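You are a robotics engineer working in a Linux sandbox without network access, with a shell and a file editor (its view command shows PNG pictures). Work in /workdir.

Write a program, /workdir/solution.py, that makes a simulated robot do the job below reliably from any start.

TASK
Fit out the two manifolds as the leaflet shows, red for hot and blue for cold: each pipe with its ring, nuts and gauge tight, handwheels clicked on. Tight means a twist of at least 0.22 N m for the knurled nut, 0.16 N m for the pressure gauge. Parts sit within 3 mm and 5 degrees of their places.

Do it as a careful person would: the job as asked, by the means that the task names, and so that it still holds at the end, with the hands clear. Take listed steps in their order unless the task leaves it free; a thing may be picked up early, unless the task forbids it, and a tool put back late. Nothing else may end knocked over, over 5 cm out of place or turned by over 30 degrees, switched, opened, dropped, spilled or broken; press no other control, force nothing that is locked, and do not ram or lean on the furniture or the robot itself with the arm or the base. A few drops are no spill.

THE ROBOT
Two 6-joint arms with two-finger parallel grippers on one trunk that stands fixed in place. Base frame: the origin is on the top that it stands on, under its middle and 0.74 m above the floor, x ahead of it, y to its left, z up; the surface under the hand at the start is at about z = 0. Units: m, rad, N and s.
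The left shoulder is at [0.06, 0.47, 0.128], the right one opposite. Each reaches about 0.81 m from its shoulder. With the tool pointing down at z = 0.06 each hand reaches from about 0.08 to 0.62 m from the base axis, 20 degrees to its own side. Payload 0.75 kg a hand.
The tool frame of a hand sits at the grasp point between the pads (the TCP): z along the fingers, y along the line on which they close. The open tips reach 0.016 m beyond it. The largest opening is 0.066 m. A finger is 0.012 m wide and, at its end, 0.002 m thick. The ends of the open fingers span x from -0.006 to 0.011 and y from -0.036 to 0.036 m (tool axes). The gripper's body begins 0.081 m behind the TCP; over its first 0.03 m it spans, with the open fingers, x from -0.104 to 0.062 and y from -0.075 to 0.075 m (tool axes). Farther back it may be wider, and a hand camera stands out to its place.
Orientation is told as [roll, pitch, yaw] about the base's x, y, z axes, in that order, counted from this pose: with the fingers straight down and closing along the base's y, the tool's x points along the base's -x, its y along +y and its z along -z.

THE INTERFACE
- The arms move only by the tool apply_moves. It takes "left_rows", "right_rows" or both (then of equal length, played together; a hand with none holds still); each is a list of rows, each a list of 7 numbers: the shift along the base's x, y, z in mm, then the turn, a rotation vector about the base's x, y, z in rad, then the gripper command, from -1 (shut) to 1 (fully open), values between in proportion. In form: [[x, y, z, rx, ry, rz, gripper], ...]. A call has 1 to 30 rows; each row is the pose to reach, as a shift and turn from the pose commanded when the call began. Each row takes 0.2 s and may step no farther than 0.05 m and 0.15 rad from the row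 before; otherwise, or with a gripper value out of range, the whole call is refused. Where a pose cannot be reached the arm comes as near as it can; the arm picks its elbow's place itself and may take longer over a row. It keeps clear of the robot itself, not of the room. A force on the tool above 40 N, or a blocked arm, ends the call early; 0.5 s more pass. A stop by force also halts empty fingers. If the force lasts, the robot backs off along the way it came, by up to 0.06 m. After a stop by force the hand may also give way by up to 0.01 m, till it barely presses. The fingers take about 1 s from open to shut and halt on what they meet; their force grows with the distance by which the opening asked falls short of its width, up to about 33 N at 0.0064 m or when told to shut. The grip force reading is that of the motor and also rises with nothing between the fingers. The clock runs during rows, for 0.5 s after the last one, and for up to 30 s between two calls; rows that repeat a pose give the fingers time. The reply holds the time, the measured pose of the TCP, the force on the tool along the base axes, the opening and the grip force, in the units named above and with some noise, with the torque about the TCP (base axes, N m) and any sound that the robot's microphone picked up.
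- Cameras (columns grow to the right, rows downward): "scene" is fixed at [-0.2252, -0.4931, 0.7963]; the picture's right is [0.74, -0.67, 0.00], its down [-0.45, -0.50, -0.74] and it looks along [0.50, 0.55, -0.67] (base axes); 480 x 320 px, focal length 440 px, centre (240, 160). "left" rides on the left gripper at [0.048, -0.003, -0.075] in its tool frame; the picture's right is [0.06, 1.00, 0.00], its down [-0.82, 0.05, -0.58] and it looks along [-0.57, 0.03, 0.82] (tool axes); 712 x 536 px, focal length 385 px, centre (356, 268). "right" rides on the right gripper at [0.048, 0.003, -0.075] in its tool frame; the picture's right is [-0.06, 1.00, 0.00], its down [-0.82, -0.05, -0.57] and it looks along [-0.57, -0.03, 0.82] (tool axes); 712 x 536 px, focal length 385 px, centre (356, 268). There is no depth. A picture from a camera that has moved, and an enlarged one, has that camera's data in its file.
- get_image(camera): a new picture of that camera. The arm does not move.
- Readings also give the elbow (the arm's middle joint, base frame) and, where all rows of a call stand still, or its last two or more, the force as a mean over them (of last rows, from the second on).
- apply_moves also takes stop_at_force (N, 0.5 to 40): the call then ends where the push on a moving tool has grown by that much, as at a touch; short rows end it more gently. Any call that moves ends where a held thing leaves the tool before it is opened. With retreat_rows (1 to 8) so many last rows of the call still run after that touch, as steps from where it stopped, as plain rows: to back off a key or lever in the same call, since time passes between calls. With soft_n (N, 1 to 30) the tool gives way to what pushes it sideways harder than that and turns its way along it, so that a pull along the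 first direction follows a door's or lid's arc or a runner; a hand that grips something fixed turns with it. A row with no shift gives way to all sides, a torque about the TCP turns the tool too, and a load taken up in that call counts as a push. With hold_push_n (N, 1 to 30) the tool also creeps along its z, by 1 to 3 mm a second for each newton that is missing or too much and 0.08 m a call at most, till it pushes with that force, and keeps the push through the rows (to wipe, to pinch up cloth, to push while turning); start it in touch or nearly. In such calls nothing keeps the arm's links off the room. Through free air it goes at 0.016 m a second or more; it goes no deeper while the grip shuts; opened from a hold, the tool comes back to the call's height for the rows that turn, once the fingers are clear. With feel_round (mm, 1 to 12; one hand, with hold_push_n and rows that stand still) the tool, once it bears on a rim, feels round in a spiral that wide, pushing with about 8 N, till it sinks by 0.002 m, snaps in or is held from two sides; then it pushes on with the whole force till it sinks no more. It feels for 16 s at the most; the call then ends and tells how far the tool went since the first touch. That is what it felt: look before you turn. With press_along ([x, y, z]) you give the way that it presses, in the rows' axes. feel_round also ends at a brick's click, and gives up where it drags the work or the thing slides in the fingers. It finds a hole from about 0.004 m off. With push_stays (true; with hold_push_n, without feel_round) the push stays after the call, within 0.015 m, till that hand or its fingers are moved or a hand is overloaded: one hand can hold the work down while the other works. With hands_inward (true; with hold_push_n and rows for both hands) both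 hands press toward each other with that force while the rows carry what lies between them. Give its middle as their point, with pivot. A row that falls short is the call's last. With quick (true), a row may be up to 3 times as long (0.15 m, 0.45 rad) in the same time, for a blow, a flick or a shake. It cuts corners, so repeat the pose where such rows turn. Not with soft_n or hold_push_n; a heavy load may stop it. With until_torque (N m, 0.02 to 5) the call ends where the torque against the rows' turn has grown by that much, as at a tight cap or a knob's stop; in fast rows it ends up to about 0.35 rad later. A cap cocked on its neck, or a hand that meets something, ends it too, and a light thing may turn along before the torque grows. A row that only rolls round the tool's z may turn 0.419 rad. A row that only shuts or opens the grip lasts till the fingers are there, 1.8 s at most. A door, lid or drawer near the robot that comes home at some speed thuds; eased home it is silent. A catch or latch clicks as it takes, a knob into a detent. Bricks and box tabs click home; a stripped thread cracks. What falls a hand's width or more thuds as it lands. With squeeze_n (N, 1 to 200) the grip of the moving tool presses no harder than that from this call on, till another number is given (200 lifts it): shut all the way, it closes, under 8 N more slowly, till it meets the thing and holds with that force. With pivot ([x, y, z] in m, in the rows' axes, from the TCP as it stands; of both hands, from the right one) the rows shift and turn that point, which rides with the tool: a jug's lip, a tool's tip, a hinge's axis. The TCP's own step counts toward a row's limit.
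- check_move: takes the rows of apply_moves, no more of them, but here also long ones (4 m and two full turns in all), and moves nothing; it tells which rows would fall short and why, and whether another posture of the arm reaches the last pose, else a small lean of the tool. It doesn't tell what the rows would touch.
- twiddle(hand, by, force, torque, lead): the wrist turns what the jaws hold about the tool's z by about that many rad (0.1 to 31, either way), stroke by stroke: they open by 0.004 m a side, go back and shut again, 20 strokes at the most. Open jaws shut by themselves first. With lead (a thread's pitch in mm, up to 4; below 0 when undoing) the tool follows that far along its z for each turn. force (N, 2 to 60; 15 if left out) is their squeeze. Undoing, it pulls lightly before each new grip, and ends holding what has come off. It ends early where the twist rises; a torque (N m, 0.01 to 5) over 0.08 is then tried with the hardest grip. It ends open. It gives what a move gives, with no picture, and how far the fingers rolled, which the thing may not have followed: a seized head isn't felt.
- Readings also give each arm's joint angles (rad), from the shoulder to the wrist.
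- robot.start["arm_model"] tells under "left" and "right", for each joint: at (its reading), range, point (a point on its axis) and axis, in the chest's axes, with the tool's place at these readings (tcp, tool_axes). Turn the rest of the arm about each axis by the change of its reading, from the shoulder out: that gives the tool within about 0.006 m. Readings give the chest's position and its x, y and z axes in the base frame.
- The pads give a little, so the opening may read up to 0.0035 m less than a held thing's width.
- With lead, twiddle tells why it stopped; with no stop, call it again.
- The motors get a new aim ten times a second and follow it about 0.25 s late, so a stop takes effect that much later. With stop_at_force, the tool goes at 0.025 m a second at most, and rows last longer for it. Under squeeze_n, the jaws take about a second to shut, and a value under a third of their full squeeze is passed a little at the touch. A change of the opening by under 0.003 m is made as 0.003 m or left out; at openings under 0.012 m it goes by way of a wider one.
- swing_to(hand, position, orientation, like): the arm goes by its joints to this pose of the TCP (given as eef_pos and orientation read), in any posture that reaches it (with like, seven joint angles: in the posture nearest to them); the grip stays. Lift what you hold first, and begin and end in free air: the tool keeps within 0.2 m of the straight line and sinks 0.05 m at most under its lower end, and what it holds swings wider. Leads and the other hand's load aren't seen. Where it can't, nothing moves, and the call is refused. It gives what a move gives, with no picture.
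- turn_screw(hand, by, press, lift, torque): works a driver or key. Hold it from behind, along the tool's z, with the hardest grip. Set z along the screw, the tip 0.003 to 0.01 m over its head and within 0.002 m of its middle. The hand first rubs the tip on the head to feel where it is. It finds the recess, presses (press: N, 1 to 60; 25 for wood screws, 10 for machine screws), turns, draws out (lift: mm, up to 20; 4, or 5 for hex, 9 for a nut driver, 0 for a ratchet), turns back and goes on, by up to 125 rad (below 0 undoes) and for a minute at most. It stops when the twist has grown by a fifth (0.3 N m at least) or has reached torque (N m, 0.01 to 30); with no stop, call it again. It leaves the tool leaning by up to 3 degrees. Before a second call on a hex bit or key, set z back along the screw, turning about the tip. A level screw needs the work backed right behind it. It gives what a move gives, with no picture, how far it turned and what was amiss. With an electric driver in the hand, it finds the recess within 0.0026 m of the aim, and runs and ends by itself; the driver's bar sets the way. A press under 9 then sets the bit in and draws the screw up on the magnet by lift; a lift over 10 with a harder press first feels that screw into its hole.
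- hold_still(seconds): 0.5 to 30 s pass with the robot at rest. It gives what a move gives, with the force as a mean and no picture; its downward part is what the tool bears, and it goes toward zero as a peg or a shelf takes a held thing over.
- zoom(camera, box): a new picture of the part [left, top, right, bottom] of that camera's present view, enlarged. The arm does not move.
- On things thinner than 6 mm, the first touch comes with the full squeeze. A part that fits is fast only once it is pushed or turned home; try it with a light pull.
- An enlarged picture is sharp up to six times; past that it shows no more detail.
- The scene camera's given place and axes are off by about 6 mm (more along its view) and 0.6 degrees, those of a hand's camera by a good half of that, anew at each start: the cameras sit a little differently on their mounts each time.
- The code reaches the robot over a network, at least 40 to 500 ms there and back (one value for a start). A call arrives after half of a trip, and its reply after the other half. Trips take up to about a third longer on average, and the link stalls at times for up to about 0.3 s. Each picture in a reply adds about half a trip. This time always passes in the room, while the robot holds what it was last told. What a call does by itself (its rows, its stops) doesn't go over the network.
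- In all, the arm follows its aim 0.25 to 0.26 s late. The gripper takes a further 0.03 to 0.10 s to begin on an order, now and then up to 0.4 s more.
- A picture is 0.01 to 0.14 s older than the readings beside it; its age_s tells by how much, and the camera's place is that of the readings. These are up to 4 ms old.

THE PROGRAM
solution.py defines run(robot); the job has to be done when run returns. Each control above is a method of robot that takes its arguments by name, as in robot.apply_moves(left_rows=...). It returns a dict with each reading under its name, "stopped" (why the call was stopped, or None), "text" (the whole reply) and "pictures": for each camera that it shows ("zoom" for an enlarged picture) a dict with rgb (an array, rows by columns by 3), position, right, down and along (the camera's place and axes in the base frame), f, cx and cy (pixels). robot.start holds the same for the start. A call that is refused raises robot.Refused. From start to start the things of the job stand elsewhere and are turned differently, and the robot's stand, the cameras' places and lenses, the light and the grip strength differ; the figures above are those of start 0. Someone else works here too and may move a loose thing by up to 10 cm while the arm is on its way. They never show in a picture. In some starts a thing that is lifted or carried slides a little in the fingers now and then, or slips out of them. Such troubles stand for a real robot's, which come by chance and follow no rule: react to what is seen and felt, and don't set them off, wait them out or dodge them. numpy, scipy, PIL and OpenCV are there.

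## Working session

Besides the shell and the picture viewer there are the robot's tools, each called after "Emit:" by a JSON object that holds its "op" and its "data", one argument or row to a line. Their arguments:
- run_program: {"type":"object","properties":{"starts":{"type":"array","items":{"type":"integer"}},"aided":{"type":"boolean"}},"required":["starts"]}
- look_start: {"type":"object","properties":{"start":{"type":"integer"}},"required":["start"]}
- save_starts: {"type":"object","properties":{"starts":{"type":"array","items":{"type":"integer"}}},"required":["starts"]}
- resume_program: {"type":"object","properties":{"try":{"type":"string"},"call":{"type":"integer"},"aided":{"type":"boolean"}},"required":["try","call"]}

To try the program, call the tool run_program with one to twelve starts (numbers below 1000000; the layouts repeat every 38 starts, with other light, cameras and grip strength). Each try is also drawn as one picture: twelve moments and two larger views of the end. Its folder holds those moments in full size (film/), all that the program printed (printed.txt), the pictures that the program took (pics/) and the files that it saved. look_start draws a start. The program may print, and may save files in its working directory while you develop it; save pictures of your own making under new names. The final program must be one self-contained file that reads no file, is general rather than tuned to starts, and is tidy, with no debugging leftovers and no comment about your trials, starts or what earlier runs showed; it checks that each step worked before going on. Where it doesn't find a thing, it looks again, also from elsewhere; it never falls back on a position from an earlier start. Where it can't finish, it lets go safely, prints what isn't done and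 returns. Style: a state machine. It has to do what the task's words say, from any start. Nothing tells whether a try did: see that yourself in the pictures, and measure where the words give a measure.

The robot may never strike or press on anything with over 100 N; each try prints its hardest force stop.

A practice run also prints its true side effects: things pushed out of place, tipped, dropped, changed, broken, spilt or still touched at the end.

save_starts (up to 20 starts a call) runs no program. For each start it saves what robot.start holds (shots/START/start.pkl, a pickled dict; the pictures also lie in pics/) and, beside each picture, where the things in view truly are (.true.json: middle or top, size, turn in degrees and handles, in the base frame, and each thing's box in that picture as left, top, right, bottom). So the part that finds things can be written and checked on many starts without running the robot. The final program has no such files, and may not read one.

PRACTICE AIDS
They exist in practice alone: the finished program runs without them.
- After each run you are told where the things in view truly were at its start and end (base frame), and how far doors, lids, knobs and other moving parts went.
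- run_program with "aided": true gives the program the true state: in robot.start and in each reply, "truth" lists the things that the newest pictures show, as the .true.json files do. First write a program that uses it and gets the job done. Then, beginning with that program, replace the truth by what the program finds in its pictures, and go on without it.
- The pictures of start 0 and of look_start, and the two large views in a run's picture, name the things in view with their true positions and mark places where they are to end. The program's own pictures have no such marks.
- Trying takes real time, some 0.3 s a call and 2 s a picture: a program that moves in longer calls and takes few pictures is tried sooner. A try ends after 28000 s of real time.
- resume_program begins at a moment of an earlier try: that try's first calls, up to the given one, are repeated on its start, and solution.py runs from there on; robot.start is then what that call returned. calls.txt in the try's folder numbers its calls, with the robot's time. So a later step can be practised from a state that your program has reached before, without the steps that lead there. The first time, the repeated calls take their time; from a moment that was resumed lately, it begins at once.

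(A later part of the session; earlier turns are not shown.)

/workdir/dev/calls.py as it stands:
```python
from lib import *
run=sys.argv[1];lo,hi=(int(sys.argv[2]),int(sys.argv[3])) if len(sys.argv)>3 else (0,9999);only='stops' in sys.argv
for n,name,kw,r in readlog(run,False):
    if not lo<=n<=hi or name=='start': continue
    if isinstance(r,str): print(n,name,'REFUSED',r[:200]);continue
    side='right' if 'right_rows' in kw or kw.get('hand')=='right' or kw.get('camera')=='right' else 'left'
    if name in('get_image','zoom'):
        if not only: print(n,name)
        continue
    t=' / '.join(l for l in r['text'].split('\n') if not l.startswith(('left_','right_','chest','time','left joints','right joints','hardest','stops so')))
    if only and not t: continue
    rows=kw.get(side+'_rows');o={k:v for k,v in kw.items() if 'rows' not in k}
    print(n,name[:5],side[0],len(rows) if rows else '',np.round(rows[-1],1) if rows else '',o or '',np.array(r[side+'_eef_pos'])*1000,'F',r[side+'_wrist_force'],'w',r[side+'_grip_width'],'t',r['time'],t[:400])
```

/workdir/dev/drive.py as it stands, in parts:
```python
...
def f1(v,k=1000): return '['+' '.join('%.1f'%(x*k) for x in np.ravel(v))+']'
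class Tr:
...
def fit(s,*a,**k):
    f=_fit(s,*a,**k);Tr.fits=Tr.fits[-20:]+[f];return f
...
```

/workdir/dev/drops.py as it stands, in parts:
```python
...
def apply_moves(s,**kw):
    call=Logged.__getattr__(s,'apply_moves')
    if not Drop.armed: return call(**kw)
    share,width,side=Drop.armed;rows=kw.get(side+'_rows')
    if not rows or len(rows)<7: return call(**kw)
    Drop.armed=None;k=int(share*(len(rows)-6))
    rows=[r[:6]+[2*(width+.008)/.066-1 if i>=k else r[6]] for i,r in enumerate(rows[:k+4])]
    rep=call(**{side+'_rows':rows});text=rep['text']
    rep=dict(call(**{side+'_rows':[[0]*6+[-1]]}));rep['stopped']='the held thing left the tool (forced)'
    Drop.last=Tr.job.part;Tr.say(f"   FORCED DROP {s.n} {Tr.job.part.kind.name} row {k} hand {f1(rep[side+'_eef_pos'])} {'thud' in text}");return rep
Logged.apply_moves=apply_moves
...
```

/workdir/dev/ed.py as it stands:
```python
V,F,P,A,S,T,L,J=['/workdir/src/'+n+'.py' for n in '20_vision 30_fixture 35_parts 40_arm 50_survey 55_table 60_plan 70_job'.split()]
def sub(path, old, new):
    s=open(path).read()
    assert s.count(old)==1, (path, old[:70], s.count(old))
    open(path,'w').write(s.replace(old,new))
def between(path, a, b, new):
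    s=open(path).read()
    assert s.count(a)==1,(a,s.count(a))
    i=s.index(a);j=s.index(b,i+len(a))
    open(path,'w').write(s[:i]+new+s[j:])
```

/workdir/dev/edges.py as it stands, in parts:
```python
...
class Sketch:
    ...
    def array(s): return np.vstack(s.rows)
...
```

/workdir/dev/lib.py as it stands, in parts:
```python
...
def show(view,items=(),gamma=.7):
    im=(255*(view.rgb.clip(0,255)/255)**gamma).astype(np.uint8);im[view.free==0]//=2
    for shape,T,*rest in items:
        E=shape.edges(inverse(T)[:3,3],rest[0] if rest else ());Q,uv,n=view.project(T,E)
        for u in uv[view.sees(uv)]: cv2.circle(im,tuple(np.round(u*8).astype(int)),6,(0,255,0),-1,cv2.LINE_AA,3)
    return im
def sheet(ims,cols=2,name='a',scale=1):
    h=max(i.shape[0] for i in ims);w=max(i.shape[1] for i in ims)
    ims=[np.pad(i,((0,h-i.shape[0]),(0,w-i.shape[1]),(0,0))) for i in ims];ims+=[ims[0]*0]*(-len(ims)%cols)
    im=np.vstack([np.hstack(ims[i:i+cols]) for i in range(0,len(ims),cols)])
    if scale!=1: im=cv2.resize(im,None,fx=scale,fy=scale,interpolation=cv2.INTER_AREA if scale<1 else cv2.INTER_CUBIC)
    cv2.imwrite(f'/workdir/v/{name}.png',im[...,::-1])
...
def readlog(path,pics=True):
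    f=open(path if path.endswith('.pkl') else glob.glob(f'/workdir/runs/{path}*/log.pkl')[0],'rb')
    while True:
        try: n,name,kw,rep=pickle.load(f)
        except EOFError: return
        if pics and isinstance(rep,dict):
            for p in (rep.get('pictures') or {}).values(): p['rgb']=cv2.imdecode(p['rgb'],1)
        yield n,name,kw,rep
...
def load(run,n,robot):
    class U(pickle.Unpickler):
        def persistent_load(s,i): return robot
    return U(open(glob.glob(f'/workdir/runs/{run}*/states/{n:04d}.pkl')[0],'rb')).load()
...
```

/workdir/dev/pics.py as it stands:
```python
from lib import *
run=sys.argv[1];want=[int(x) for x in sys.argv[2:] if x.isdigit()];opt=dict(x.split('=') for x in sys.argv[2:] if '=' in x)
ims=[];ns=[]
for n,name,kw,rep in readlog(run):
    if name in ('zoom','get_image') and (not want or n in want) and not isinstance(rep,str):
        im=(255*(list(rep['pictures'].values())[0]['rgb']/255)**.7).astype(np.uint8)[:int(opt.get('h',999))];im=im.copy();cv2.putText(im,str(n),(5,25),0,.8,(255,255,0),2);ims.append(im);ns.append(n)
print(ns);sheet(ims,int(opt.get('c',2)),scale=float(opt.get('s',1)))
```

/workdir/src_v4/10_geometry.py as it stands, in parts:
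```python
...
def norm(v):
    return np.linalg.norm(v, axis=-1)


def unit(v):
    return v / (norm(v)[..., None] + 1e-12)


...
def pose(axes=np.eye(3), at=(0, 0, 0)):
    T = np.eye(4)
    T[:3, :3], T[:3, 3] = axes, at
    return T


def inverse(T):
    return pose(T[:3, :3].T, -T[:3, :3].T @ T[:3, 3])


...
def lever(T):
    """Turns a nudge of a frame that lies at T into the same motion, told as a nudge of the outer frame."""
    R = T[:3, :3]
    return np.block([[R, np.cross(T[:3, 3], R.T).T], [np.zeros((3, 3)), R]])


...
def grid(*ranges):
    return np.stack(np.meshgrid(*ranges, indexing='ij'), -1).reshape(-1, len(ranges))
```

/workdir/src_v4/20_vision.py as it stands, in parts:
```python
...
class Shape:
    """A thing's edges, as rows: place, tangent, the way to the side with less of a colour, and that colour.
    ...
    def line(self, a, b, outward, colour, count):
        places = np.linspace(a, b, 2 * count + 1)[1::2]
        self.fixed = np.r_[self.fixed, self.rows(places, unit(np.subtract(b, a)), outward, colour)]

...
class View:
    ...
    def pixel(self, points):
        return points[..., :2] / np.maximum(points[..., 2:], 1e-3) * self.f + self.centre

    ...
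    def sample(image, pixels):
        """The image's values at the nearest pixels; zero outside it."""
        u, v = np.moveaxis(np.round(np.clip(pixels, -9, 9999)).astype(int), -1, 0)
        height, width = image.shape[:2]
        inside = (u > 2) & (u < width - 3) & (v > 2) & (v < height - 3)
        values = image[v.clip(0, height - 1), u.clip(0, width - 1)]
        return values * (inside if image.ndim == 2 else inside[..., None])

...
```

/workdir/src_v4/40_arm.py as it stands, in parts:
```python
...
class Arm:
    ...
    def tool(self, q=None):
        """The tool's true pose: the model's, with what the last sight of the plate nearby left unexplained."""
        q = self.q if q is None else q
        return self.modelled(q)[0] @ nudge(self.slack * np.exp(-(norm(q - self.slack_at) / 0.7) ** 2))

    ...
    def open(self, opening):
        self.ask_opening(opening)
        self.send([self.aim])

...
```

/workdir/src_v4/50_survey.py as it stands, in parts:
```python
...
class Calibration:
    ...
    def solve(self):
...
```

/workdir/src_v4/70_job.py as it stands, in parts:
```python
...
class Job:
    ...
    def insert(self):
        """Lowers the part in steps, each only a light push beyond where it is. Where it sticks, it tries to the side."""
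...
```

```bash
cd /workdir; cat dev/ins.py dev/rng.sh dev/terr.py; python dev/calls.py 033_start17 33 76 | cut -c1-190; sed -n 120,400p runs/033_start17/trace.txt | grep -E "HALT|hold|foot|entry|CHOOSE" | cut -c1-150 | head -70
```

```text
"""per call: true tool pos (my model at last saved state) relative to a point"""
from drive import *
run=sys.argv[1];lo,hi=int(sys.argv[2]),int(sys.argv[3])
ns=sorted(int(os.path.basename(p)[:4]) for p in glob.glob(f'/workdir/runs/{run}/states/*.pkl'));n0=max(n for n in ns if n<=lo)
class R: pass
job,_=loadjob(run,n0,R);a=job.arms[0]
for n,name,kw,r in readlog(run,False):
    if lo<=n<=hi and name=='apply_moves':
        a=job.arms['right_rows' in kw];a.take(r);rows=kw[a.side+'_rows'];T=a.tool()
        t=' / '.join(l for l in r['text'].split('\n') if not l.startswith(('left_','right_','chest','time','left joints','right joints','hardest','stops so')))
        print(n,len(rows),f1(rows[-1][:3],1),'pinch-seat',f1(carry(T,PINCH)-job.on_seat(0)),'tilt %.1f'%(tilt(T)*57.3),'F',r[a.side+'_wrist_force'],'w',a.opening,t[:150])
rng () 
{ 
    awk -v a=$2 -v b=$3 '/^[0-9]+ t/{p=($1>=a && $1<=b)} p' runs/$1/trace.txt | grep -v "RELEASE\|DONE\|APPROACH\|CARRY\|GRASP" | cut -c1-170
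}
from drive import *
class R: pass
job,st=loadjob(sys.argv[1],int(sys.argv[2]),R);h=job.table.heights()
im=cv2.applyColorMap((np.clip(h/.15,0,1)*255).astype(np.uint8),cv2.COLORMAP_JET)[...,::-1].copy();im[h==0]=255
for p in job.table.loose: cv2.circle(im,job.table.cell(p.at)[::-1].tolist(),2,(0,0,0),-1)
sheet([im[::-1,::-1]],1,scale=2)
33 get_image
34 apply l 7 [ -7.7   1.9 -50.3   0.    0.   -0.   -0.1]  [386.4 365.8  71.5] F [1.6, -0.3, 6.2] w 0.03 t 71.5 
35 apply l 1 [ 2.7 -0.5  7.4 -0.  -0.   0.  -0.1]  [385.9 365.5  71.2] F [1.9, 0.4, -2.5] w 0.03 t 72.5 
36 apply l 1 [ 0.  0.  0.  0.  0.  0. -1.] {'squeeze_n': 200} [385.8 365.5  71.2] F [5.6, -1.2, 0.5] w 0.0142 t 73.5 
37 apply l 20 [ -20.5 -258.6  100.8   -0.    -0.    -0.5   -1. ]  [368.8 108.2 164.7] F [-1.6, 2.9, -5.3] w 0.0142 t 78.2 
38 get_image
39 apply l 2 [  2.2   2.  -18.2   0.    0.   -0.   -1. ]  [369.  108.1 159.8] F [1.7, -2.3, 5.7] w 0.0142 t 79.4 
40 apply l 2 [ 0.4  0.3 -8.   0.  -0.   0.  -1. ]  [369.3 108.7 152.1] F [2.4, -2.0, 6.9] w 0.0142 t 80.3 
41 apply l 2 [ 1.6 -1.6  4.2 -0.  -0.   0.  -1. ]  [370.5 108.3 152. ] F [-11.9, 13.7, -3.8] w 0.0142 t 81.3 
42 apply l 3 [ -2.9   0.5 -11.9   0.    0.   -0.   -1. ]  [370.7 108.3 147.7] F [9.0, -10.2, 18.5] w 0.0142 t 82.5 
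43 apply l 3 [ 0.9  0.7 -3.8 -0.   0.   0.  -1. ]  [371.  108.1 147.7] F [7.0, -9.7, 20.2] w 0.0142 t 83.6 
44 apply l 2 [ 1.6 -1.7 14.2 -0.  -0.  -0.  -1. ]  [371.1 108.  150. ] F [-12.1, 15.4, -5.3] w 0.0142 t 84.6 
45 apply l 4 [ -1.5   1.7 -14.2   0.    0.   -0.   -1. ]  [370.4 108.6 147.5] F [0.2, 0.3, 14.0] w 0.0142 t 86.0 
46 apply l 2 [ 0.6 -0.9 14.  -0.  -0.   0.  -1. ]  [370.3 109.  149.4] F [-11.8, 14.1, -5.6] w 0.0142 t 86.9 
47 apply l 4 [ -0.7   2.5 -14.    0.    0.    0.   -1. ]  [369.9 109.5 147.4] F [4.6, -5.9, 17.9] w 0.0142 t 88.3 
48 apply l 2 [-0.9 -5.3 13.9 -0.  -0.  -0.  -1. ]  [369.3 106.3 150.3] F [-11.8, 15.3, -5.8] w 0.0142 t 89.2 
49 apply l 4 [  0.8   3.7 -14.    0.    0.   -0.   -1. ]  [369.  106.4 147.4] F [7.3, -10.0, 20.3] w 0.0142 t 90.6 
50 apply l 2 [ 3.1 -2.  14.  -0.  -0.  -0.  -1. ]  [371.2 108.1 149.6] F [-9.9, 9.3, -2.4] w 0.0142 t 91.6 
51 apply l 4 [ -2.    1.3 -14.    0.    0.    0.   -1. ]  [372.3 107.4 147.4] F [7.4, -8.0, 19.6] w 0.0142 t 93.0 
52 apply l 2 [ 0.   0.5 24.  -0.  -0.  -0.  -1. ]  [370.9 108.5 147.9] F [-3.4, 2.9, -5.6] w 0.0142 t 93.9 
53 apply l 1 [-0.5  0.  -4.4  0.   0.  -0.  -1. ]  [371.  108.1 147.8] F [-0.9, -0.5, -3.0] w 0.0142 t 94.8 
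54 apply l 6 [-0.5  0.3 43.4  0.   0.   0.  -1. ]  [371.2 108.  191.7] F [0.6, -0.2, 0.6] w 0.0142 t 96.5 
55 apply l 11 [ -1.2  -2.  -33.3   0.   -0.   -0.5  -1. ]  [370.6 108.  161.2] F [7.5, -8.8, 5.6] w 0.0142 t 99.4 
56 get_image
57 apply l 2 [-3.6  6.2  6.5 -0.1 -0.   0.  -1. ]  [366.3 111.1 156.9] F [13.7, -17.6, 3.4] w 0.0142 t 100.6 
58 apply l 2 [  0.1  -1.3 -18.    0.    0.   -0.   -1. ]  [365.9 111.4 146.7] F [1.6, -3.7, 0.3] w 0.0142 t 101.7 
59 apply l 2 [ 1.5 -1.9  5.3 -0.  -0.   0.  -1. ]  [366.5 110.2 150.3] F [-7.2, 7.9, -6.6] w 0.0142 t 102.6 
60 apply l 2 [-2.4  2.3 -5.4  0.   0.  -0.  -1. ]  [365.7 110.8 148.7] F [3.2, -4.5, 1.7] w 0.0142 t 103.6 
61 apply l 2 [ 5.2 -1.1 -4.3  0.   0.   0.  -1. ]  [367.1 111.6 149.6] F [-8.9, 8.3, -2.6] w 0.0142 t 104.6 
62 apply l 2 [-2.4 -0.1 -2.8  0.   0.   0.  -1. ]  [367.5 111.2 148.3] F [3.5, -3.0, 5.5] w 0.0142 t 105.5 
63 apply l 2 [-2.8 -0.1  8.8 -0.  -0.  -0.  -1. ]  [367.  111.8 147.7] F [9.7, -8.2, 2.8] w 0.0142 t 106.5 
64 apply l 3 [  2.    1.2 -18.2   0.    0.    0.   -1. ]  [367.1 110.2 146.6] F [6.9, -9.2, 17.0] w 0.0142 t 107.7 
65 apply l 3 [ 0.   0.  -2.5  0.  -0.  -0.  -1. ]  [367.  109.7 146.4] F [8.2, -11.3, 20.5] w 0.0142 t 108.8 
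66 apply l 2 [ 1.7 -2.  14.1 -0.  -0.  -0.  -1. ]  [367.8 110.8 148.9] F [-12.4, 14.5, -4.6] w 0.0142 t 109.8 
67 apply l 4 [ -2.6   1.2 -14.1   0.    0.    0.   -1. ]  [367.8 109.  146.4] F [3.5, -5.2, 16.2] w 0.0142 t 111.2 
68 apply l 2 [-0.1 -3.4 14.1 -0.  -0.  -0.  -1. ]  [366.4 109.7 149.2] F [-10.2, 14.4, -4.7] w 0.0142 t 112.1 
69 apply l 4 [ -1.7   2.  -14.3   0.    0.   -0.   -1. ]  [366.  108.6 145.9] F [2.5, -0.9, 13.1] w 0.0142 t 113.5 
70 apply l 2 [ 6.6 -0.4 13.8 -0.  -0.   0.  -1. ]  [367.8 109.8 148.7] F [-12.6, 13.4, -5.0] w 0.0142 t 114.4 
71 apply l 4 [ -2.5   1.3 -13.9   0.    0.    0.   -1. ]  [368.1 108.7 145.9] F [3.6, -6.1, 17.3] w 0.0142 t 115.8 
72 apply l 2 [-1.9  5.8 27.6 -0.  -0.  -0.  -1. ]  [366.5 113.6 147.1] F [11.8, -16.0, -0.9] w 0.0142 t 116.8 
73 apply l 4 [  0.4  -3.1 -27.8   0.    0.    0.   -1. ]  [367.2 111.6 145.7] F [8.1, -10.3, 19.8] w 0.0142 t 118.1 
74 apply l 2 [-1.9 -5.1 13.8 -0.  -0.  -0.  -1. ]  [365.4 109.7 147.6] F [-10.5, 14.3, -4.3] w 0.0142 t 119.1 
75 apply l 1 [ 0.9  1.1  6.8 -0.  -0.  -0.  -1. ]  [365.1 109.6 147.7] F [-6.5, 6.4, -5.6] w 0.0142 t 119.8 
76 apply l 6 [-0.3 -0.2 43.5  0.   0.   0.  -1. ]  [366.6 108.7 193.5] F [4.9, -6.6, 3.8] w 0.0142 t 121.6 
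   !! HALT 194 stopped in row 6 (left hand): the force on the tool passed its limit at 40 N (the readings are from after the stop); the commanded pose
197 t310 CHOOSE l red pipe on the hot manifold
207 t328 CHOOSE l red pipe on the hot manifold
209 t332 CHOOSE l red pipe on the hot manifold
212 t341 CHOOSE l red pipe on the hot manifold
215 t349 CHOOSE l red pipe on the hot manifold
218 t358 CHOOSE l red pipe on the hot manifold
222 t364 CHOOSE l red pipe on the hot manifold
226 t370 CHOOSE l red pipe on the hot manifold
230 t375 CHOOSE l red pipe on the hot manifold
234 t381 CHOOSE l red pipe on the hot manifold
238 t386 CHOOSE l red pipe on the hot manifold
242 t392 CHOOSE l red pipe on the hot manifold
242 t392 CHOOSE l blue pipe on the cold manifold
   miss [-0.3 -1.0 0.3] w 0.0142 hold [3.7 0.0 24.7]
   hold 249 share 0.79 shift [-1.6 -0.7 2.2] turn 0.5 T-me [-0.5 0.1 1.2] tilt 1
   entry [0.0 0.0 0.0] slack [-0.7 0.6 0.3] tilt 0.01 q5 -0.0
   !! HALT 267 the part did not go in
   hold 271 share 0.98 shift [3.9 -0.4 -2.9] turn 12.2 T-me [0.7 0.4 -0.1] tilt 13
   hold 273 share 0.97 shift [0.4 -0.0 -0.7] turn 0.1 T-me [0.3 0.2 -0.9] tilt 0
   entry [0.0 0.0 0.0] slack [-0.6 -0.2 -0.4] tilt 0.20 q5 -0.7
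   foot [-1.0 -1.6 1.1] F 5.3
283 t444 CHOOSE l blue pipe on the cold manifold
   miss [-0.3 0.3 1.0] w 0.0145 hold [3.7 -0.0 24.0]
   hold 292 share 0.82 shift [-2.1 -1.4 2.4] turn 0.9 T-me [0.1 0.6 0.9] tilt 1
   entry [0.0 0.0 0.0] slack [-0.1 0.3 -0.3] tilt 0.01 q5 0.0
   foot [-0.4 -2.9 -0.9] F 11.0
306 t472 CHOOSE l ring on the hot manifold
   miss [0.4 0.4 1.1] w 0.0208 hold [3.6 -0.0 12.3]
   hold 314 share 0.96 shift [-1.2 -1.1 1.9] turn 0.1 T-me [-0.5 -0.7 -0.4] tilt 1
   entry [1.1 0.7 0.1] slack [0.8 1.1 -0.0] tilt 0.20 q5 1.2
   !! HALT 335 the part did not go in
   hold 339 share 0.94 shift [-2.5 -0.1 -9.0] turn 21.1 T-me [-1.3 -0.4 0.3] tilt 19
   hold 342 share 0.98 shift [0.1 -0.0 -0.1] turn 0.1 T-me [-0.2 6.5 -1.1] tilt 1
   !! HALT 342 the pipe does not show
   hold 346 share 0.96 shift [-0.0 -0.0 0.0] turn 0.1 T-me [1.8 4.7 -0.6] tilt 1
   !! HALT 346 the pipe does not show
   hold 351 share 0.96 shift [0.0 0.0 1.4] turn 0.0 T-me [-9.3 4.3 1.9] tilt 2
355 t547 CHOOSE l ring on the hot manifold
   miss [-0.7 0.1 0.9] w 0.0205 hold [4.2 -0.0 12.1]
   hold 362 share 0.96 shift [-5.5 -1.1 0.4] turn 0.1 T-me [1.1 -0.4 -1.1] tilt 0
   hold 364 share 1.00 shift [0.0 -0.1 -0.0] turn 0.1 T-me [0.1 -0.4 -0.5] tilt 1
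   entry [-0.6 -0.1 0.4] slack [-1.6 1.3 0.0] tilt 0.00 q5 -0.2
   foot [-0.5 -2.0 0.6] F 9.0
378 t582 CHOOSE l ring on the cold manifold
   miss [-0.6 -0.3 -0.0] w 0.0208 hold [4.1 0.0 13.0]
   hold 386 share 0.91 shift [-3.4 -1.1 0.6] turn 0.2 T-me [0.1 -0.2 -0.8] tilt 0
   entry [-0.5 0.4 0.3] slack [-1.3 0.3 0.1] tilt 0.00 q5 -0.1
   foot [-0.6 -1.5 1.0] F 7.2
399 t613 CHOOSE l ring on the cold manifold
   miss [-0.8 0.0 -0.1] w 0.0208 hold [4.4 -0.0 13.1]
   hold 406 share 0.94 shift [-4.1 -1.0 -0.2] turn 0.2 T-me [0.0 -0.4 -0.4] tilt 0
   entry [0.0 0.6 0.3] slack [-0.9 -0.0 -0.0] tilt 0.01 q5 0.3
   foot [0.2 -2.1 0.2] F 10.5
423 t647 CHOOSE l nut on the hot manifold
   miss [0.1 -0.3 0.2] w 0.0317 hold [3.4 0.0 8.8]
   hold 430 share 0.82 shift [-4.7 -1.0 0.5] turn 2.2 T-me [0.2 -1.4 -2.0] tilt 0
   !! HALT 430 the pipe does not show
   hold 434 share 0.90 shift [-1.0 -0.1 1.2] turn 2.0 T-me [-0.7 -1.5 -1.3] tilt 2
   !! HALT 434 the pipe does not show
   hold 438 share 0.98 shift [-0.0 -0.0 0.0] turn 0.1 T-me [1.0 -0.5 -0.8] tilt 0
   !! HALT 438 the pipe does not show
   hold 442 share 0.95 shift [0.1 -0.0 -0.0] turn 0.2 T-me [-1.0 -1.1 -0.7] tilt 1
   !! HALT 442 the pipe does not show
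   hold 446 share 0.86 shift [-0.0 -0.0 0.0] turn 0.3 T-me [-7.6 3.4 2.5] tilt 0
450 t692 CHOOSE l nut on the hot manifold
   miss [0.3 1.1 1.0] w 0.0314 hold [3.2 -0.0 8.0]
   hold 459 share 0.90 shift [-6.0 -1.1 1.4] turn 0.4 T-me [-0.8 6.1 -1.0] tilt 1
   hold 461 share 0.88 shift [0.0 -0.1 0.0] turn 0.4 T-me [-2.3 6.6 -0.5] tilt 0
   entry [1.6 -2.4 0.1] slack [-1.7 -0.8 0.1] tilt 0.01 q5 -1.9
```

```bash
cd /workdir; python dev/pics.py 033_start17 33 38 56 101 c=2 h=430
```

```text
[33, 38, 56, 101]
```

View /workdir/v/a.png

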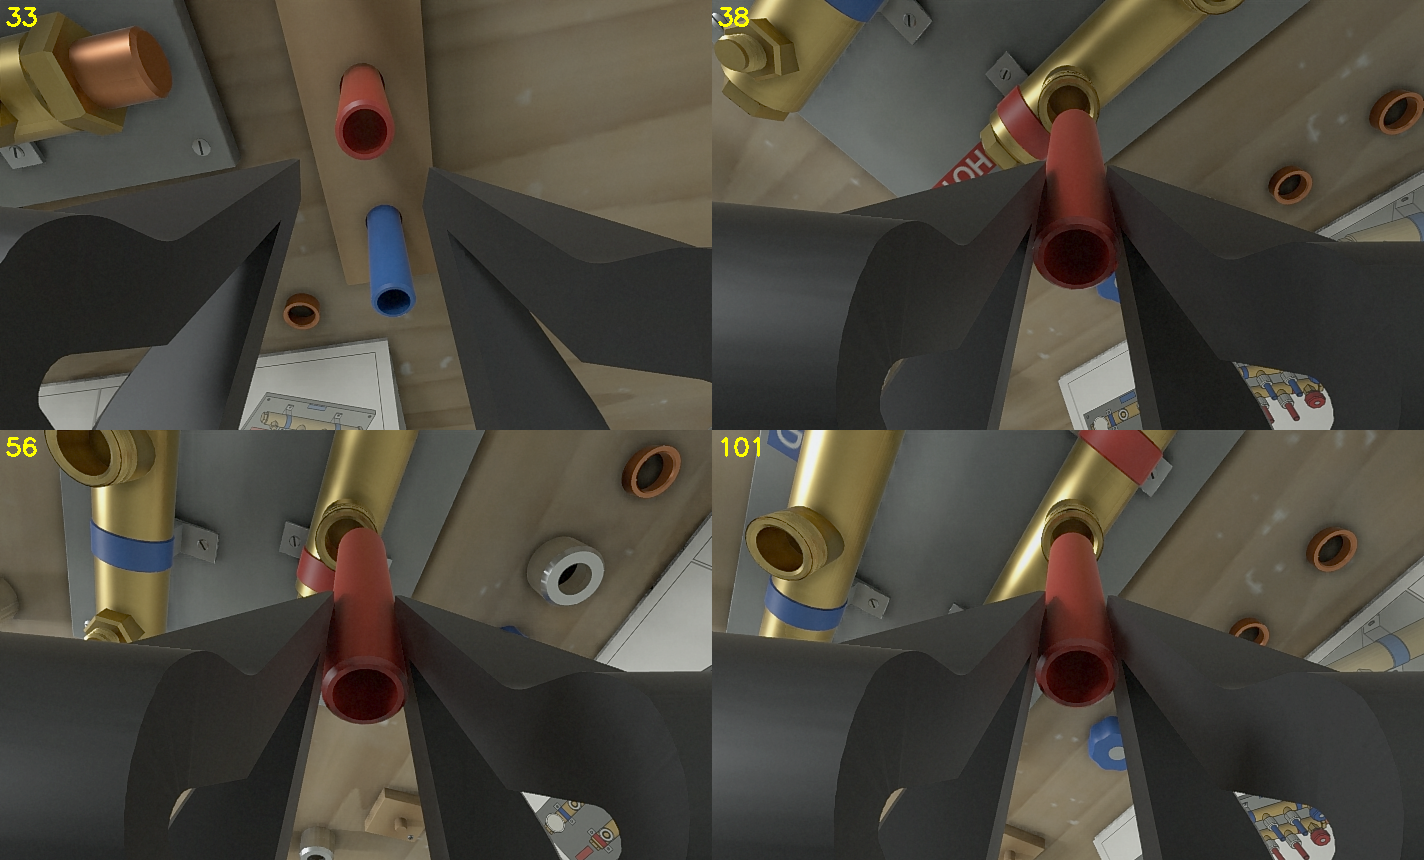

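```bash
cd /workdir; cat > dev/mountpic.py <<'P'
from drive import *
ims=[]
for run in sys.argv[1:]:
    n,_,_,start=next(readlog(run));
    class R: pass
    R.start=start
    for side in ('left',):
        a=Arm(R,side);v=a.camera.sample;m=a.camera.mount;f=Tr.fits[-1]
        right, along = unit(np.array([0.06 * a.sign, 0.998, 0])), unit(np.array([-0.574, 0.0345 * a.sign, 0.818]))
        nom=pose(Rotation.from_matrix(np.array([right, np.cross(along, right), along]).T).as_matrix(),a.camera.given[:3,3])
        print(run,side,'shift',f1(m[:3,3]-nom[:3,3]),'turn',f1(gap(nom,m)[3:],57.3),'share %.2f'%f.share,'f',v.f)
        sh=Shape()
        for s in (1,-1):
            for e in (FINGER_TIP,FINGER_INNER,FINGER_OUTER):
                p,q=(e+Y*a.opening/2)*(1,s,1);sh.line(p,q,Y,LIGHT,14)
        v.free[:]=1;ims.append(show(v,[(sh,inverse(m))],.5)[130:])
sheet(ims[:4],2)
P
python dev/mountpic.py 033_start17 033_start18 033_start19 033_start21 033_start22 033_start24 033_start26 033_start28
```

```text
033_start17 left shift [-7.6 -2.8 1.1] turn [0.0 0.3 -0.2] share 0.69 f 385.1
033_start18 left shift [2.4 0.8 -0.7] turn [-0.3 0.2 0.3] share 0.96 f 385.1
033_start19 left shift [-3.1 0.1 0.9] turn [0.3 0.0 0.1] share 0.96 f 385.1
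033_start21 left shift [-5.7 -0.1 5.9] turn [0.1 0.1 0.3] share 0.89 f 385.1
033_start22 left shift [-2.7 -1.3 2.4] turn [0.2 0.5 -0.2] share 0.92 f 385.1
033_start24 left shift [0.5 -3.5 3.7] turn [-0.3 0.2 -0.1] share 0.96 f 385.1
033_start26 left shift [-1.5 0.4 -2.9] turn [-0.0 0.0 0.1] share 0.97 f 385.1
033_start28 left shift [-1.4 -0.1 -0.5] turn [-0.3 0.1 -0.0] share 0.99 f 385.1
```

View /workdir/v/a.png

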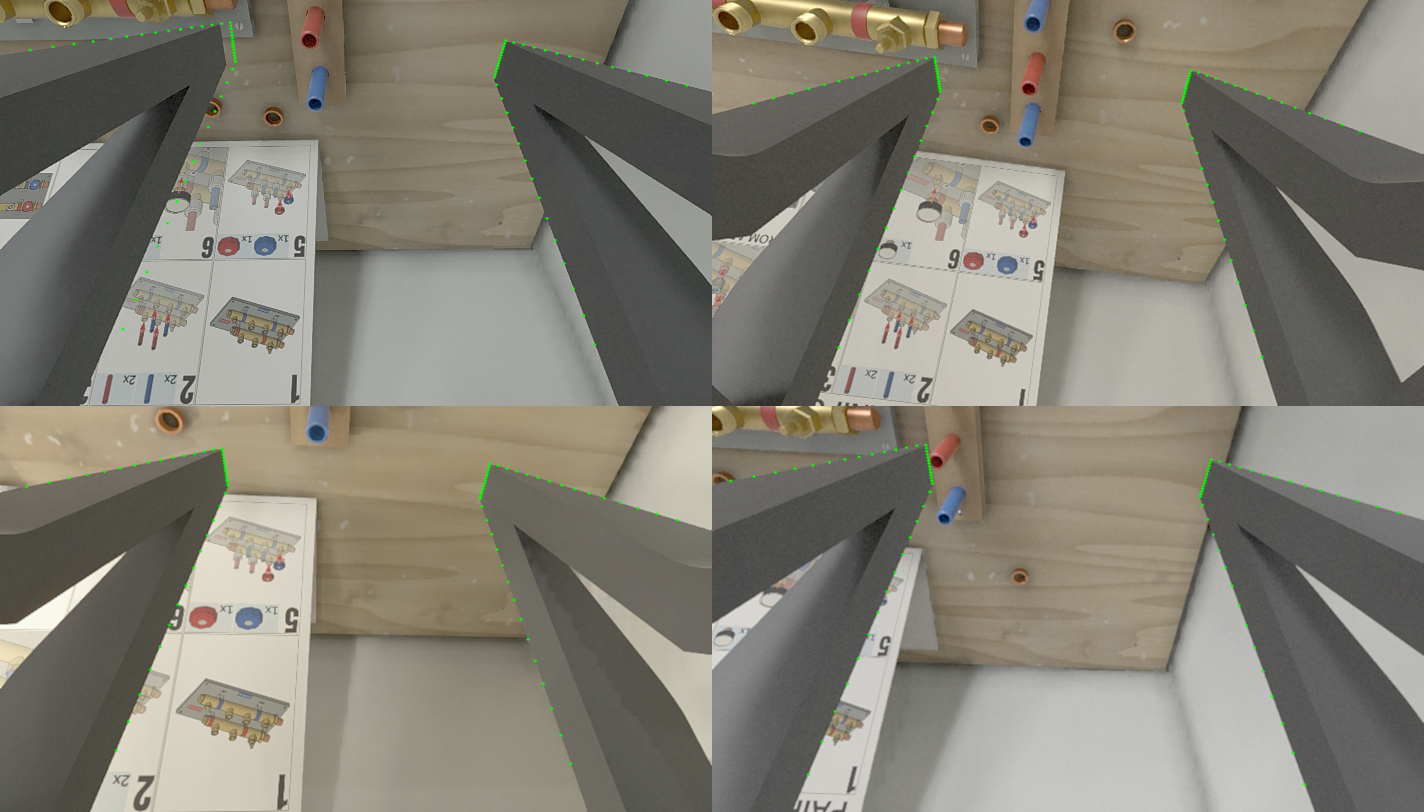

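```bash
cd /workdir; python - <<'P'
import sys;sys.path.insert(0,'dev')
from ed import *
between(A,"        shifts = grid(*[np.arange(-7, 7.1, 0.7) * MM] * 3)","    def read_tool",'''        shifts = grid(*[np.arange(-14, 14.1, 0.8) * MM] * 3)
        scores = sum(np.clip(-view.sample(slopes, view.pixel(point + shifts @ tool[:3, :3].T)) @ normal, -0.05, 0.1)
                     for point, normal in zip(points, normals))
        spread, fits = lever(inverse(tool)) @ np.diag([6 * MM] * 3 + [0.01] * 3), []
        for _ in range(6):
            best = shifts[scores.argmax()]
            scores[norm(shifts - best) < 2 * MM] = -np.inf
            fits.append(view.fit(fingers, tool, spread, (6, 5, 4, 3, 2, 2, 2, 2), start=np.linalg.solve(spread, np.r_[best, 0, 0, 0])))
        return inverse(max(fits, key=lambda fit: fit.found).T)

''')
P
cat > dev/mounts.py <<'P'
from drive import *
rows=[]
for path in sorted(glob.glob('/workdir/shots/*/start.pkl'),key=lambda p:int(p.split('/')[-2])):
    k=int(path.split('/')[-2])
    if len(sys.argv)>1 and k<int(sys.argv[1]): continue
    class R: pass
    R.start=pickle.load(open(path,'rb'))
    for side in ('left','right'):
        Tr.fits=[];t0=time.time();a=Arm(R,side);m=a.camera.mount;fs=[f.share for f in Tr.fits]
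        right, along = unit(np.array([0.06 * a.sign, 0.998, 0])), unit(np.array([-0.574, 0.0345 * a.sign, 0.818]))
        nom=pose(Rotation.from_matrix(np.array([right, np.cross(along, right), along]).T).as_matrix(),a.camera.given[:3,3])
        d=m[:3,3]-nom[:3,3];rows.append(np.r_[d*1000,gap(nom,m)[3:]*57.3,max(fs)])
        if max(fs)<.88 or abs(d).max()>.007 or fs[0]<max(fs)-.03: print(k,side,f1(d),f1(gap(nom,m)[3:],57.3),np.array(fs),'%.1fs'%(time.time()-t0))
rows=np.array(rows);print(len(rows),rows.mean(0),rows.std(0),rows[:,6].min())
P
python dev/mountpic.py 033_start17; python dev/mounts.py
```

```text
033_start17 left shift [-8.3 -1.7 4.6] turn [-0.2 0.3 0.1] share 0.50 f 385.1
14 left [2.7 -4.7 -1.2] [-0.3 0.0 -0.2] [0.87 0.87 0.64 0.66 0.51 0.64] 0.7s
16 right [-2.9 -1.2 5.6] [-0.1 -0.1 -0.5] [0.86 0.54 0.51 0.5  0.63 0.54] 0.5s
17 left [-8.3 -1.7 4.6] [-0.2 0.3 0.1] [0.92 0.68 0.92 0.59 0.45 0.5 ] 0.6s
23 right [-1.2 1.8 2.8] [-0.2 -0.5 -0.1] [0.79 0.64 0.48 0.5  0.49 0.51] 0.9s
26 right [-1.5 -2.7 -1.0] [-0.4 -0.3 0.3] [0.85 0.85 0.67 0.74 0.58 0.49] 0.6s
31 right [-6.5 -0.5 3.4] [-0.2 -0.1 -0.3] [0.73 0.47 0.51 0.52 0.46 0.49] 0.6s
33 left [2.8 -1.0 -3.3] [-0.3 0.1 -0.0] [0.88 0.88 0.64 0.61 0.6  0.65] 0.6s
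36 right [-4.2 -2.7 8.9] [0.2 -0.2 0.2] [0.92 0.92 0.46 0.52 0.59 0.92] 0.5s
76 [-0.01 -0.34  0.08 -0.02 -0.01  0.02  0.95] [2.86 1.83 3.44 0.21 0.28 0.2  0.05] 0.7333333333333333
```

Emit:
{"op": "save_starts", "data": {
  "starts": [100,101,102,103,104,105,106,107,108,109,110,111,112,113,114,115,116,117,118,119]
}}

```text
shots/100: start.pkl, pics/000_scene.true.json, pics/000_right.true.json, pics/000_left.true.json
shots/101: start.pkl, pics/000_scene.true.json, pics/000_right.true.json, pics/000_left.true.json
shots/102: start.pkl, pics/000_scene.true.json, pics/000_right.true.json, pics/000_left.true.json
shots/103: start.pkl, pics/000_scene.true.json, pics/000_right.true.json, pics/000_left.true.json
shots/104: start.pkl, pics/000_scene.true.json, pics/000_right.true.json, pics/000_left.true.json
shots/105: start.pkl, pics/000_scene.true.json, pics/000_right.true.json, pics/000_left.true.json
shots/106: start.pkl, pics/000_scene.true.json, pics/000_right.true.json, pics/000_left.true.json
shots/107: start.pkl, pics/000_scene.true.json, pics/000_right.true.json, pics/000_left.true.json
shots/108: start.pkl, pics/000_scene.true.json, pics/000_right.true.json, pics/000_left.true.json
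shots/109: start.pkl, pics/000_scene.true.json, pics/000_right.true.json, pics/000_left.true.json
shots/110: start.pkl, pics/000_scene.true.json, pics/000_right.true.json, pics/000_left.true.json
shots/111: start.pkl, pics/000_scene.true.json, pics/000_right.true.json, pics/000_left.true.json
shots/112: start.pkl, pics/000_scene.true.json, pics/000_right.true.json, pics/000_left.true.json
shots/113: start.pkl, pics/000_scene.true.json, pics/000_right.true.json, pics/000_left.true.json
shots/114: start.pkl, pics/000_scene.true.json, pics/000_right.true.json, pics/000_left.true.json
shots/115: start.pkl, pics/000_scene.true.json, pics/000_right.true.json, pics/000_left.true.json
shots/116: start.pkl, pics/000_scene.true.json, pics/000_right.true.json, pics/000_left.true.json
shots/117: start.pkl, pics/000_scene.true.json, pics/000_right.true.json, pics/000_left.true.json
shots/118: start.pkl, pics/000_scene.true.json, pics/000_right.true.json, pics/000_left.true.json
shots/119: start.pkl, pics/000_scene.true.json, pics/000_right.true.json, pics/000_left.true.json
```

Emit:
{"op": "save_starts", "data": {
  "starts": [120,121,122,123,124,125,126,127,128,129,130,131,132,133,134,135,136,137,138,139]
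}}

```text
shots/120: start.pkl, pics/000_scene.true.json, pics/000_right.true.json, pics/000_left.true.json
shots/121: start.pkl, pics/000_scene.true.json, pics/000_right.true.json, pics/000_left.true.json
shots/122: start.pkl, pics/000_scene.true.json, pics/000_right.true.json, pics/000_left.true.json
shots/123: start.pkl, pics/000_scene.true.json, pics/000_right.true.json, pics/000_left.true.json
shots/124: start.pkl, pics/000_scene.true.json, pics/000_right.true.json, pics/000_left.true.json
shots/125: start.pkl, pics/000_scene.true.json, pics/000_right.true.json, pics/000_left.true.json
shots/126: start.pkl, pics/000_scene.true.json, pics/000_right.true.json, pics/000_left.true.json
shots/127: start.pkl, pics/000_scene.true.json, pics/000_right.true.json, pics/000_left.true.json
shots/128: start.pkl, pics/000_scene.true.json, pics/000_right.true.json, pics/000_left.true.json
shots/129: start.pkl, pics/000_scene.true.json, pics/000_right.true.json, pics/000_left.true.json
shots/130: start.pkl, pics/000_scene.true.json, pics/000_right.true.json, pics/000_left.true.json
shots/131: start.pkl, pics/000_scene.true.json, pics/000_right.true.json, pics/000_left.true.json
shots/132: start.pkl, pics/000_scene.true.json, pics/000_right.true.json, pics/000_left.true.json
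shots/133: start.pkl, pics/000_scene.true.json, pics/000_right.true.json, pics/000_left.true.json
shots/134: start.pkl, pics/000_scene.true.json, pics/000_right.true.json, pics/000_left.true.json
shots/135: start.pkl, pics/000_scene.true.json, pics/000_right.true.json, pics/000_left.true.json
shots/136: start.pkl, pics/000_scene.true.json, pics/000_right.true.json, pics/000_left.true.json
shots/137: start.pkl, pics/000_scene.true.json, pics/000_right.true.json, pics/000_left.true.json
shots/138: start.pkl, pics/000_scene.true.json, pics/000_right.true.json, pics/000_left.true.json
shots/139: start.pkl, pics/000_scene.true.json, pics/000_right.true.json, pics/000_left.true.json
```

```bash
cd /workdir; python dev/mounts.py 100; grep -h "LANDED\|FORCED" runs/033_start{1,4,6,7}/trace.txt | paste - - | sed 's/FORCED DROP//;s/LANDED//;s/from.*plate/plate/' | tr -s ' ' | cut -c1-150
```

```text
101 right [2.2 -2.9 -8.0] [0.3 -0.2 -0.0] [0.86 0.86 0.62 0.86 0.59 0.62] 0.4s
106 left [-4.1 -0.8 3.2] [0.3 0.1 -0.3] [0.84 0.52 0.51 0.51 0.84 0.51] 0.4s
107 left [0.8 -1.8 -2.4] [-0.3 0.0 -0.3] [0.87 0.68 0.51 0.87 0.5  0.87] 0.4s
110 right [-2.9 -2.0 2.0] [0.2 -0.5 0.2] [0.85 0.85 0.5  0.54 0.48 0.47] 0.4s
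115 right [1.8 -2.7 -7.1] [0.2 -0.1 -0.3] [1.   1.   1.   0.79 0.74 1.  ] 0.3s
116 right [-8.2 -2.1 5.6] [-0.2 -0.9 0.4] [0.85 0.85 0.49 0.5  0.48 0.55] 0.4s
123 right [-1.1 3.3 -0.4] [-0.4 0.0 0.2] [0.86 0.86 0.86 0.49 0.56 0.86] 0.4s
125 right [4.1 3.8 -6.4] [0.3 -0.2 0.0] [0.88 0.88 0.68 0.88 0.76 0.62] 0.4s
128 left [-0.7 -1.5 -2.8] [0.1 0.0 0.1] [0.88 0.88 0.88 0.87 0.49 0.49] 0.4s
133 right [3.4 4.1 -7.5] [0.1 -0.2 0.1] [0.99 0.99 0.99 0.73 0.99 0.85] 0.4s
137 right [-0.2 1.2 -0.8] [0.0 -0.1 -0.2] [0.8  0.8  0.71 0.48 0.49 0.57] 0.4s
139 right [-0.1 1.9 3.5] [-0.3 0.0 0.2] [0.88 0.64 0.49 0.65 0.88 0.59] 0.4s
80 [-0.14  0.22  0.22  0.01 -0.02 -0.03  0.94] [2.66 2.27 3.4  0.21 0.31 0.19 0.05] 0.8014705882352942
 39 red pipe row 1 hand [265.7 306.6 180.9] False	 red pipe [0.264, 0.316, 0.044] tilt 0 yaw -90.0 plate False
 53 red pipe row 11 hand [358.2 111.4 168.7] True	 red pipe [0.497, 0.035, 0.008] tilt 90 yaw -98.0 plate False
 71 blue pipe row 12 hand [262.7 46.5 217.2] False	 blue pipe [0.305, 0.269, 0.008] tilt 90 yaw 73.0 plate False
 96 blue pipe row 3 hand [325.9 307.6 210.8] False	 blue pipe [0.326, 0.315, 0.044] tilt 0 yaw -99.0 plate False
 110 ring row 5 hand [219.2 61.1 137.9] False	 ring [0.141, 0.14, 0.005] tilt 0 yaw 108.0 plate False
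 126 ring row 5 hand [502.3 278.4 158.9] False	 ring [0.528, 0.409, 0.005] tilt 0 yaw -13.0 plate False
 140 ring row 7 hand [238.3 102.8 176.7] True	 ring [0.149, 0.337, 0.005] tilt 180 yaw 57.0 plate False
 155 ring row 6 hand [274.8 93.7 180.7] True	 ring [0.442, 0.027, 0.005] tilt 0 yaw 46.0 plate False
 169 nut row 0 hand [120.2 81.1 107.8] False	 nut [0.125, 0.088, 0.013] tilt 0 yaw 71.0 plate False
 183 nut row 0 hand [181.0 117.0 106.9] False	 nut [0.19, 0.126, 0.013] tilt 0 yaw -174.0 plate False
 197 nut row 8 hand [363.0 -142.2 97.6] False	 FORCED DROP 334 nut row 3 hand [203.2 -103.0 100.1] False
 nut [0.179, -0.2, 0.019] tilt 129 yaw -46.0 plate False	 350 red handwheel row 13 hand [161.4 11.7 137.6] False
 red handwheel [0.081, -0.01, 0.01] tilt 180 yaw 59.0 plate False	 373 blue handwheel row 0 hand [178.4 -168.1 116.9] False
 blue handwheel [0.183, -0.162, 0.01] tilt 0 yaw -102.0 plate False	 393 gauge row 4 hand [392.8 -35.4 174.7] False
 gauge [0.511, 0.044, 0.019] tilt 180 yaw -138.0 plate False	 38 red pipe row 3 hand [263.4 362.1 210.4] False
 red pipe [0.265, 0.364, 0.044] tilt 0 yaw -102.0 plate False	 52 red pipe row 1 hand [384.5 362.4 183.1] False
 red pipe [0.384, 0.364, 0.044] tilt 0 yaw -90.0 plate False	 66 blue pipe row 5 hand [420.0 289.8 215.4] False
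 blue pipe [0.445, 0.364, 0.044] tilt 0 yaw -89.0 plate False	 80 blue pipe row 2 hand [324.0 362.7 210.0] False
 blue pipe [0.325, 0.365, 0.044] tilt 0 yaw -95.0 plate False	 94 ring row 1 hand [51.0 197.3 132.7] False
 ring [0.054, 0.192, 0.005] tilt 0 yaw -74.0 plate False	 110 ring row 9 hand [535.1 324.3 209.6] True
 ring [0.542, 0.369, 0.005] tilt 0 yaw -62.0 plate False	 124 ring row 8 hand [283.2 83.3 176.2] True
 ring [0.389, 0.166, 0.017] tilt 0 yaw 159.0 plate True	 138 ring row 12 hand [296.0 182.5 176.6] True
 ring [0.315, 0.323, 0.005] tilt 0 yaw 50.0 plate False	 153 nut row 7 hand [380.3 76.8 167.2] False
 nut [0.427, 0.069, 0.013] tilt 0 yaw -116.0 plate False	 169 nut row 4 hand [273.4 -36.3 145.9] False
 nut [0.252, -0.057, 0.013] tilt 0 yaw 150.0 plate False	 185 nut row 4 hand [272.6 -28.7 158.3] False
 nut [0.199, -0.164, 0.013] tilt 0 yaw -20.0 plate False	 200 nut row 2 hand [407.6 36.5 133.6] False
 nut [0.452, -0.01, 0.013] tilt 0 yaw 141.0 plate False	 214 red handwheel row 2 hand [483.1 163.4 160.7] False
 red handwheel [0.485, 0.162, 0.01] tilt 0 yaw 138.0 plate False	 229 blue handwheel row 1 hand [331.5 -98.9 136.1] False
 blue handwheel [0.328, -0.107, 0.01] tilt 0 yaw -12.0 plate False	 243 gauge row 2 hand [170.9 -83.8 174.8] False
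 gauge [0.168, -0.092, 0.019] tilt 0 yaw -121.0 plate False	 48 red pipe row 11 hand [362.4 103.9 192.4] True
 red pipe [0.468, 0.138, 0.008] tilt 90 yaw 156.0 plate False	 71 red pipe row 11 hand [360.5 167.1 191.2] True
 red pipe [0.31, 0.25, 0.037] tilt 62 yaw 112.0 plate True	 96 blue pipe row 7 hand [387.0 217.0 218.7] False
 blue pipe [0.445, 0.366, 0.044] tilt 0 yaw -75.0 plate False	 110 blue pipe row 3 hand [331.2 367.4 208.9] False
 blue pipe [0.324, 0.366, 0.044] tilt 0 yaw -75.0 plate False	 125 ring row 0 hand [473.6 478.4 100.9] False
 ring [0.471, 0.473, 0.005] tilt 0 yaw -94.0 plate False	 139 ring row 8 hand [408.5 268.4 170.3] True
 ring [0.349, 0.42, 0.005] tilt 180 yaw -82.0 plate False	 159 ring row 4 hand [412.5 154.8 135.7] False
 ring [0.503, 0.246, 0.005] tilt 0 yaw 5.0 plate False	 173 ring row 9 hand [297.5 189.0 176.3] True
 ring [0.302, 0.344, 0.029] tilt 0 yaw 13.0 plate False	 187 nut row 4 hand [248.3 6.6 150.2] False
 nut [0.203, -0.014, 0.013] tilt 0 yaw 26.0 plate False	 203 nut row 6 hand [386.4 109.4 175.4] True
 nut [0.423, -0.044, 0.013] tilt 180 yaw -16.0 plate False	 218 nut row 5 hand [447.7 -149.8 173.5] True
 nut [0.461, -0.279, 0.017] tilt 90 yaw -146.0 plate False	 235 nut row 11 hand [163.0 94.6 97.0] True
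 nut [0.098, 0.07, 0.013] tilt 180 yaw -76.0 plate False	 251 red handwheel row 13 hand [367.1 196.9 176.3] True
 red handwheel [0.423, 0.031, 0.017] tilt 23 yaw -21.0 plate False	 266 blue handwheel row 7 hand [401.2 68.4 209.5] True
 blue handwheel [0.421, 0.044, 0.017] tilt 24 yaw -19.0 plate False	 285 gauge row 12 hand [357.4 38.4 165.5] True
 gauge [0.502, 0.117, 0.021] tilt 53 yaw 31.0 plate False	 38 red pipe row 4 hand [394.0 376.9 216.1] False
 red pipe [0.354, 0.401, 0.032] tilt 90 yaw -62.0 plate False	 58 red pipe row 1 hand [267.0 407.4 179.8] False
 red pipe [0.264, 0.415, 0.044] tilt 0 yaw -90.0 plate False	 72 blue pipe row 9 hand [330.5 196.2 197.6] True
 blue pipe [0.467, 0.314, 0.008] tilt 90 yaw -125.0 plate False	 94 blue pipe row 0 hand [324.9 411.9 155.2] False
 blue pipe [0.326, 0.415, 0.044] tilt 0 yaw -88.0 plate False	 108 ring row 6 hand [442.5 324.9 126.6] False
 ring [0.402, 0.485, 0.005] tilt 0 yaw 34.0 plate False	 122 ring row 6 hand [458.5 571.3 218.4] True
 ring [0.444, 0.618, 0.005] tilt 0 yaw 20.0 plate False	 137 ring row 0 hand [472.0 93.3 74.1] False
 ring [0.479, 0.097, 0.005] tilt 0 yaw -115.0 plate False	 151 ring row 10 hand [378.8 274.2 151.6] True
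 ring [0.471, 0.278, 0.005] tilt 180 yaw 113.0 plate False	 172 nut row 0 hand [179.4 -45.4 110.0] False
 nut [0.185, -0.038, 0.013] tilt 0 yaw 69.0 plate False	 186 nut row 4 hand [212.8 152.3 159.1] False
 nut [0.144, 0.174, 0.013] tilt 0 yaw 95.0 plate False	 200 nut row 0 hand [257.6 -140.3 89.9] False
 nut [0.243, -0.173, 0.013] tilt 0 yaw 142.0 plate False	 215 nut row 1 hand [521.3 -174.1 129.1] False
 nut [0.519, -0.176, 0.013] tilt 0 yaw 175.0 plate False	 243 red handwheel row 7 hand [361.7 -17.5 190.0] True
 red handwheel [0.281, -0.124, 0.01] tilt 0 yaw 10.0 plate False	 262 blue handwheel row 14 hand [265.7 282.2 161.2] False
 blue handwheel [0.308, 0.086, 0.022] tilt 180 yaw 100.0 plate True	 286 gauge row 1 hand [374.0 12.5 153.2] False
 gauge [0.376, 0.018, 0.019] tilt 0 yaw -57.0 plate False	
```

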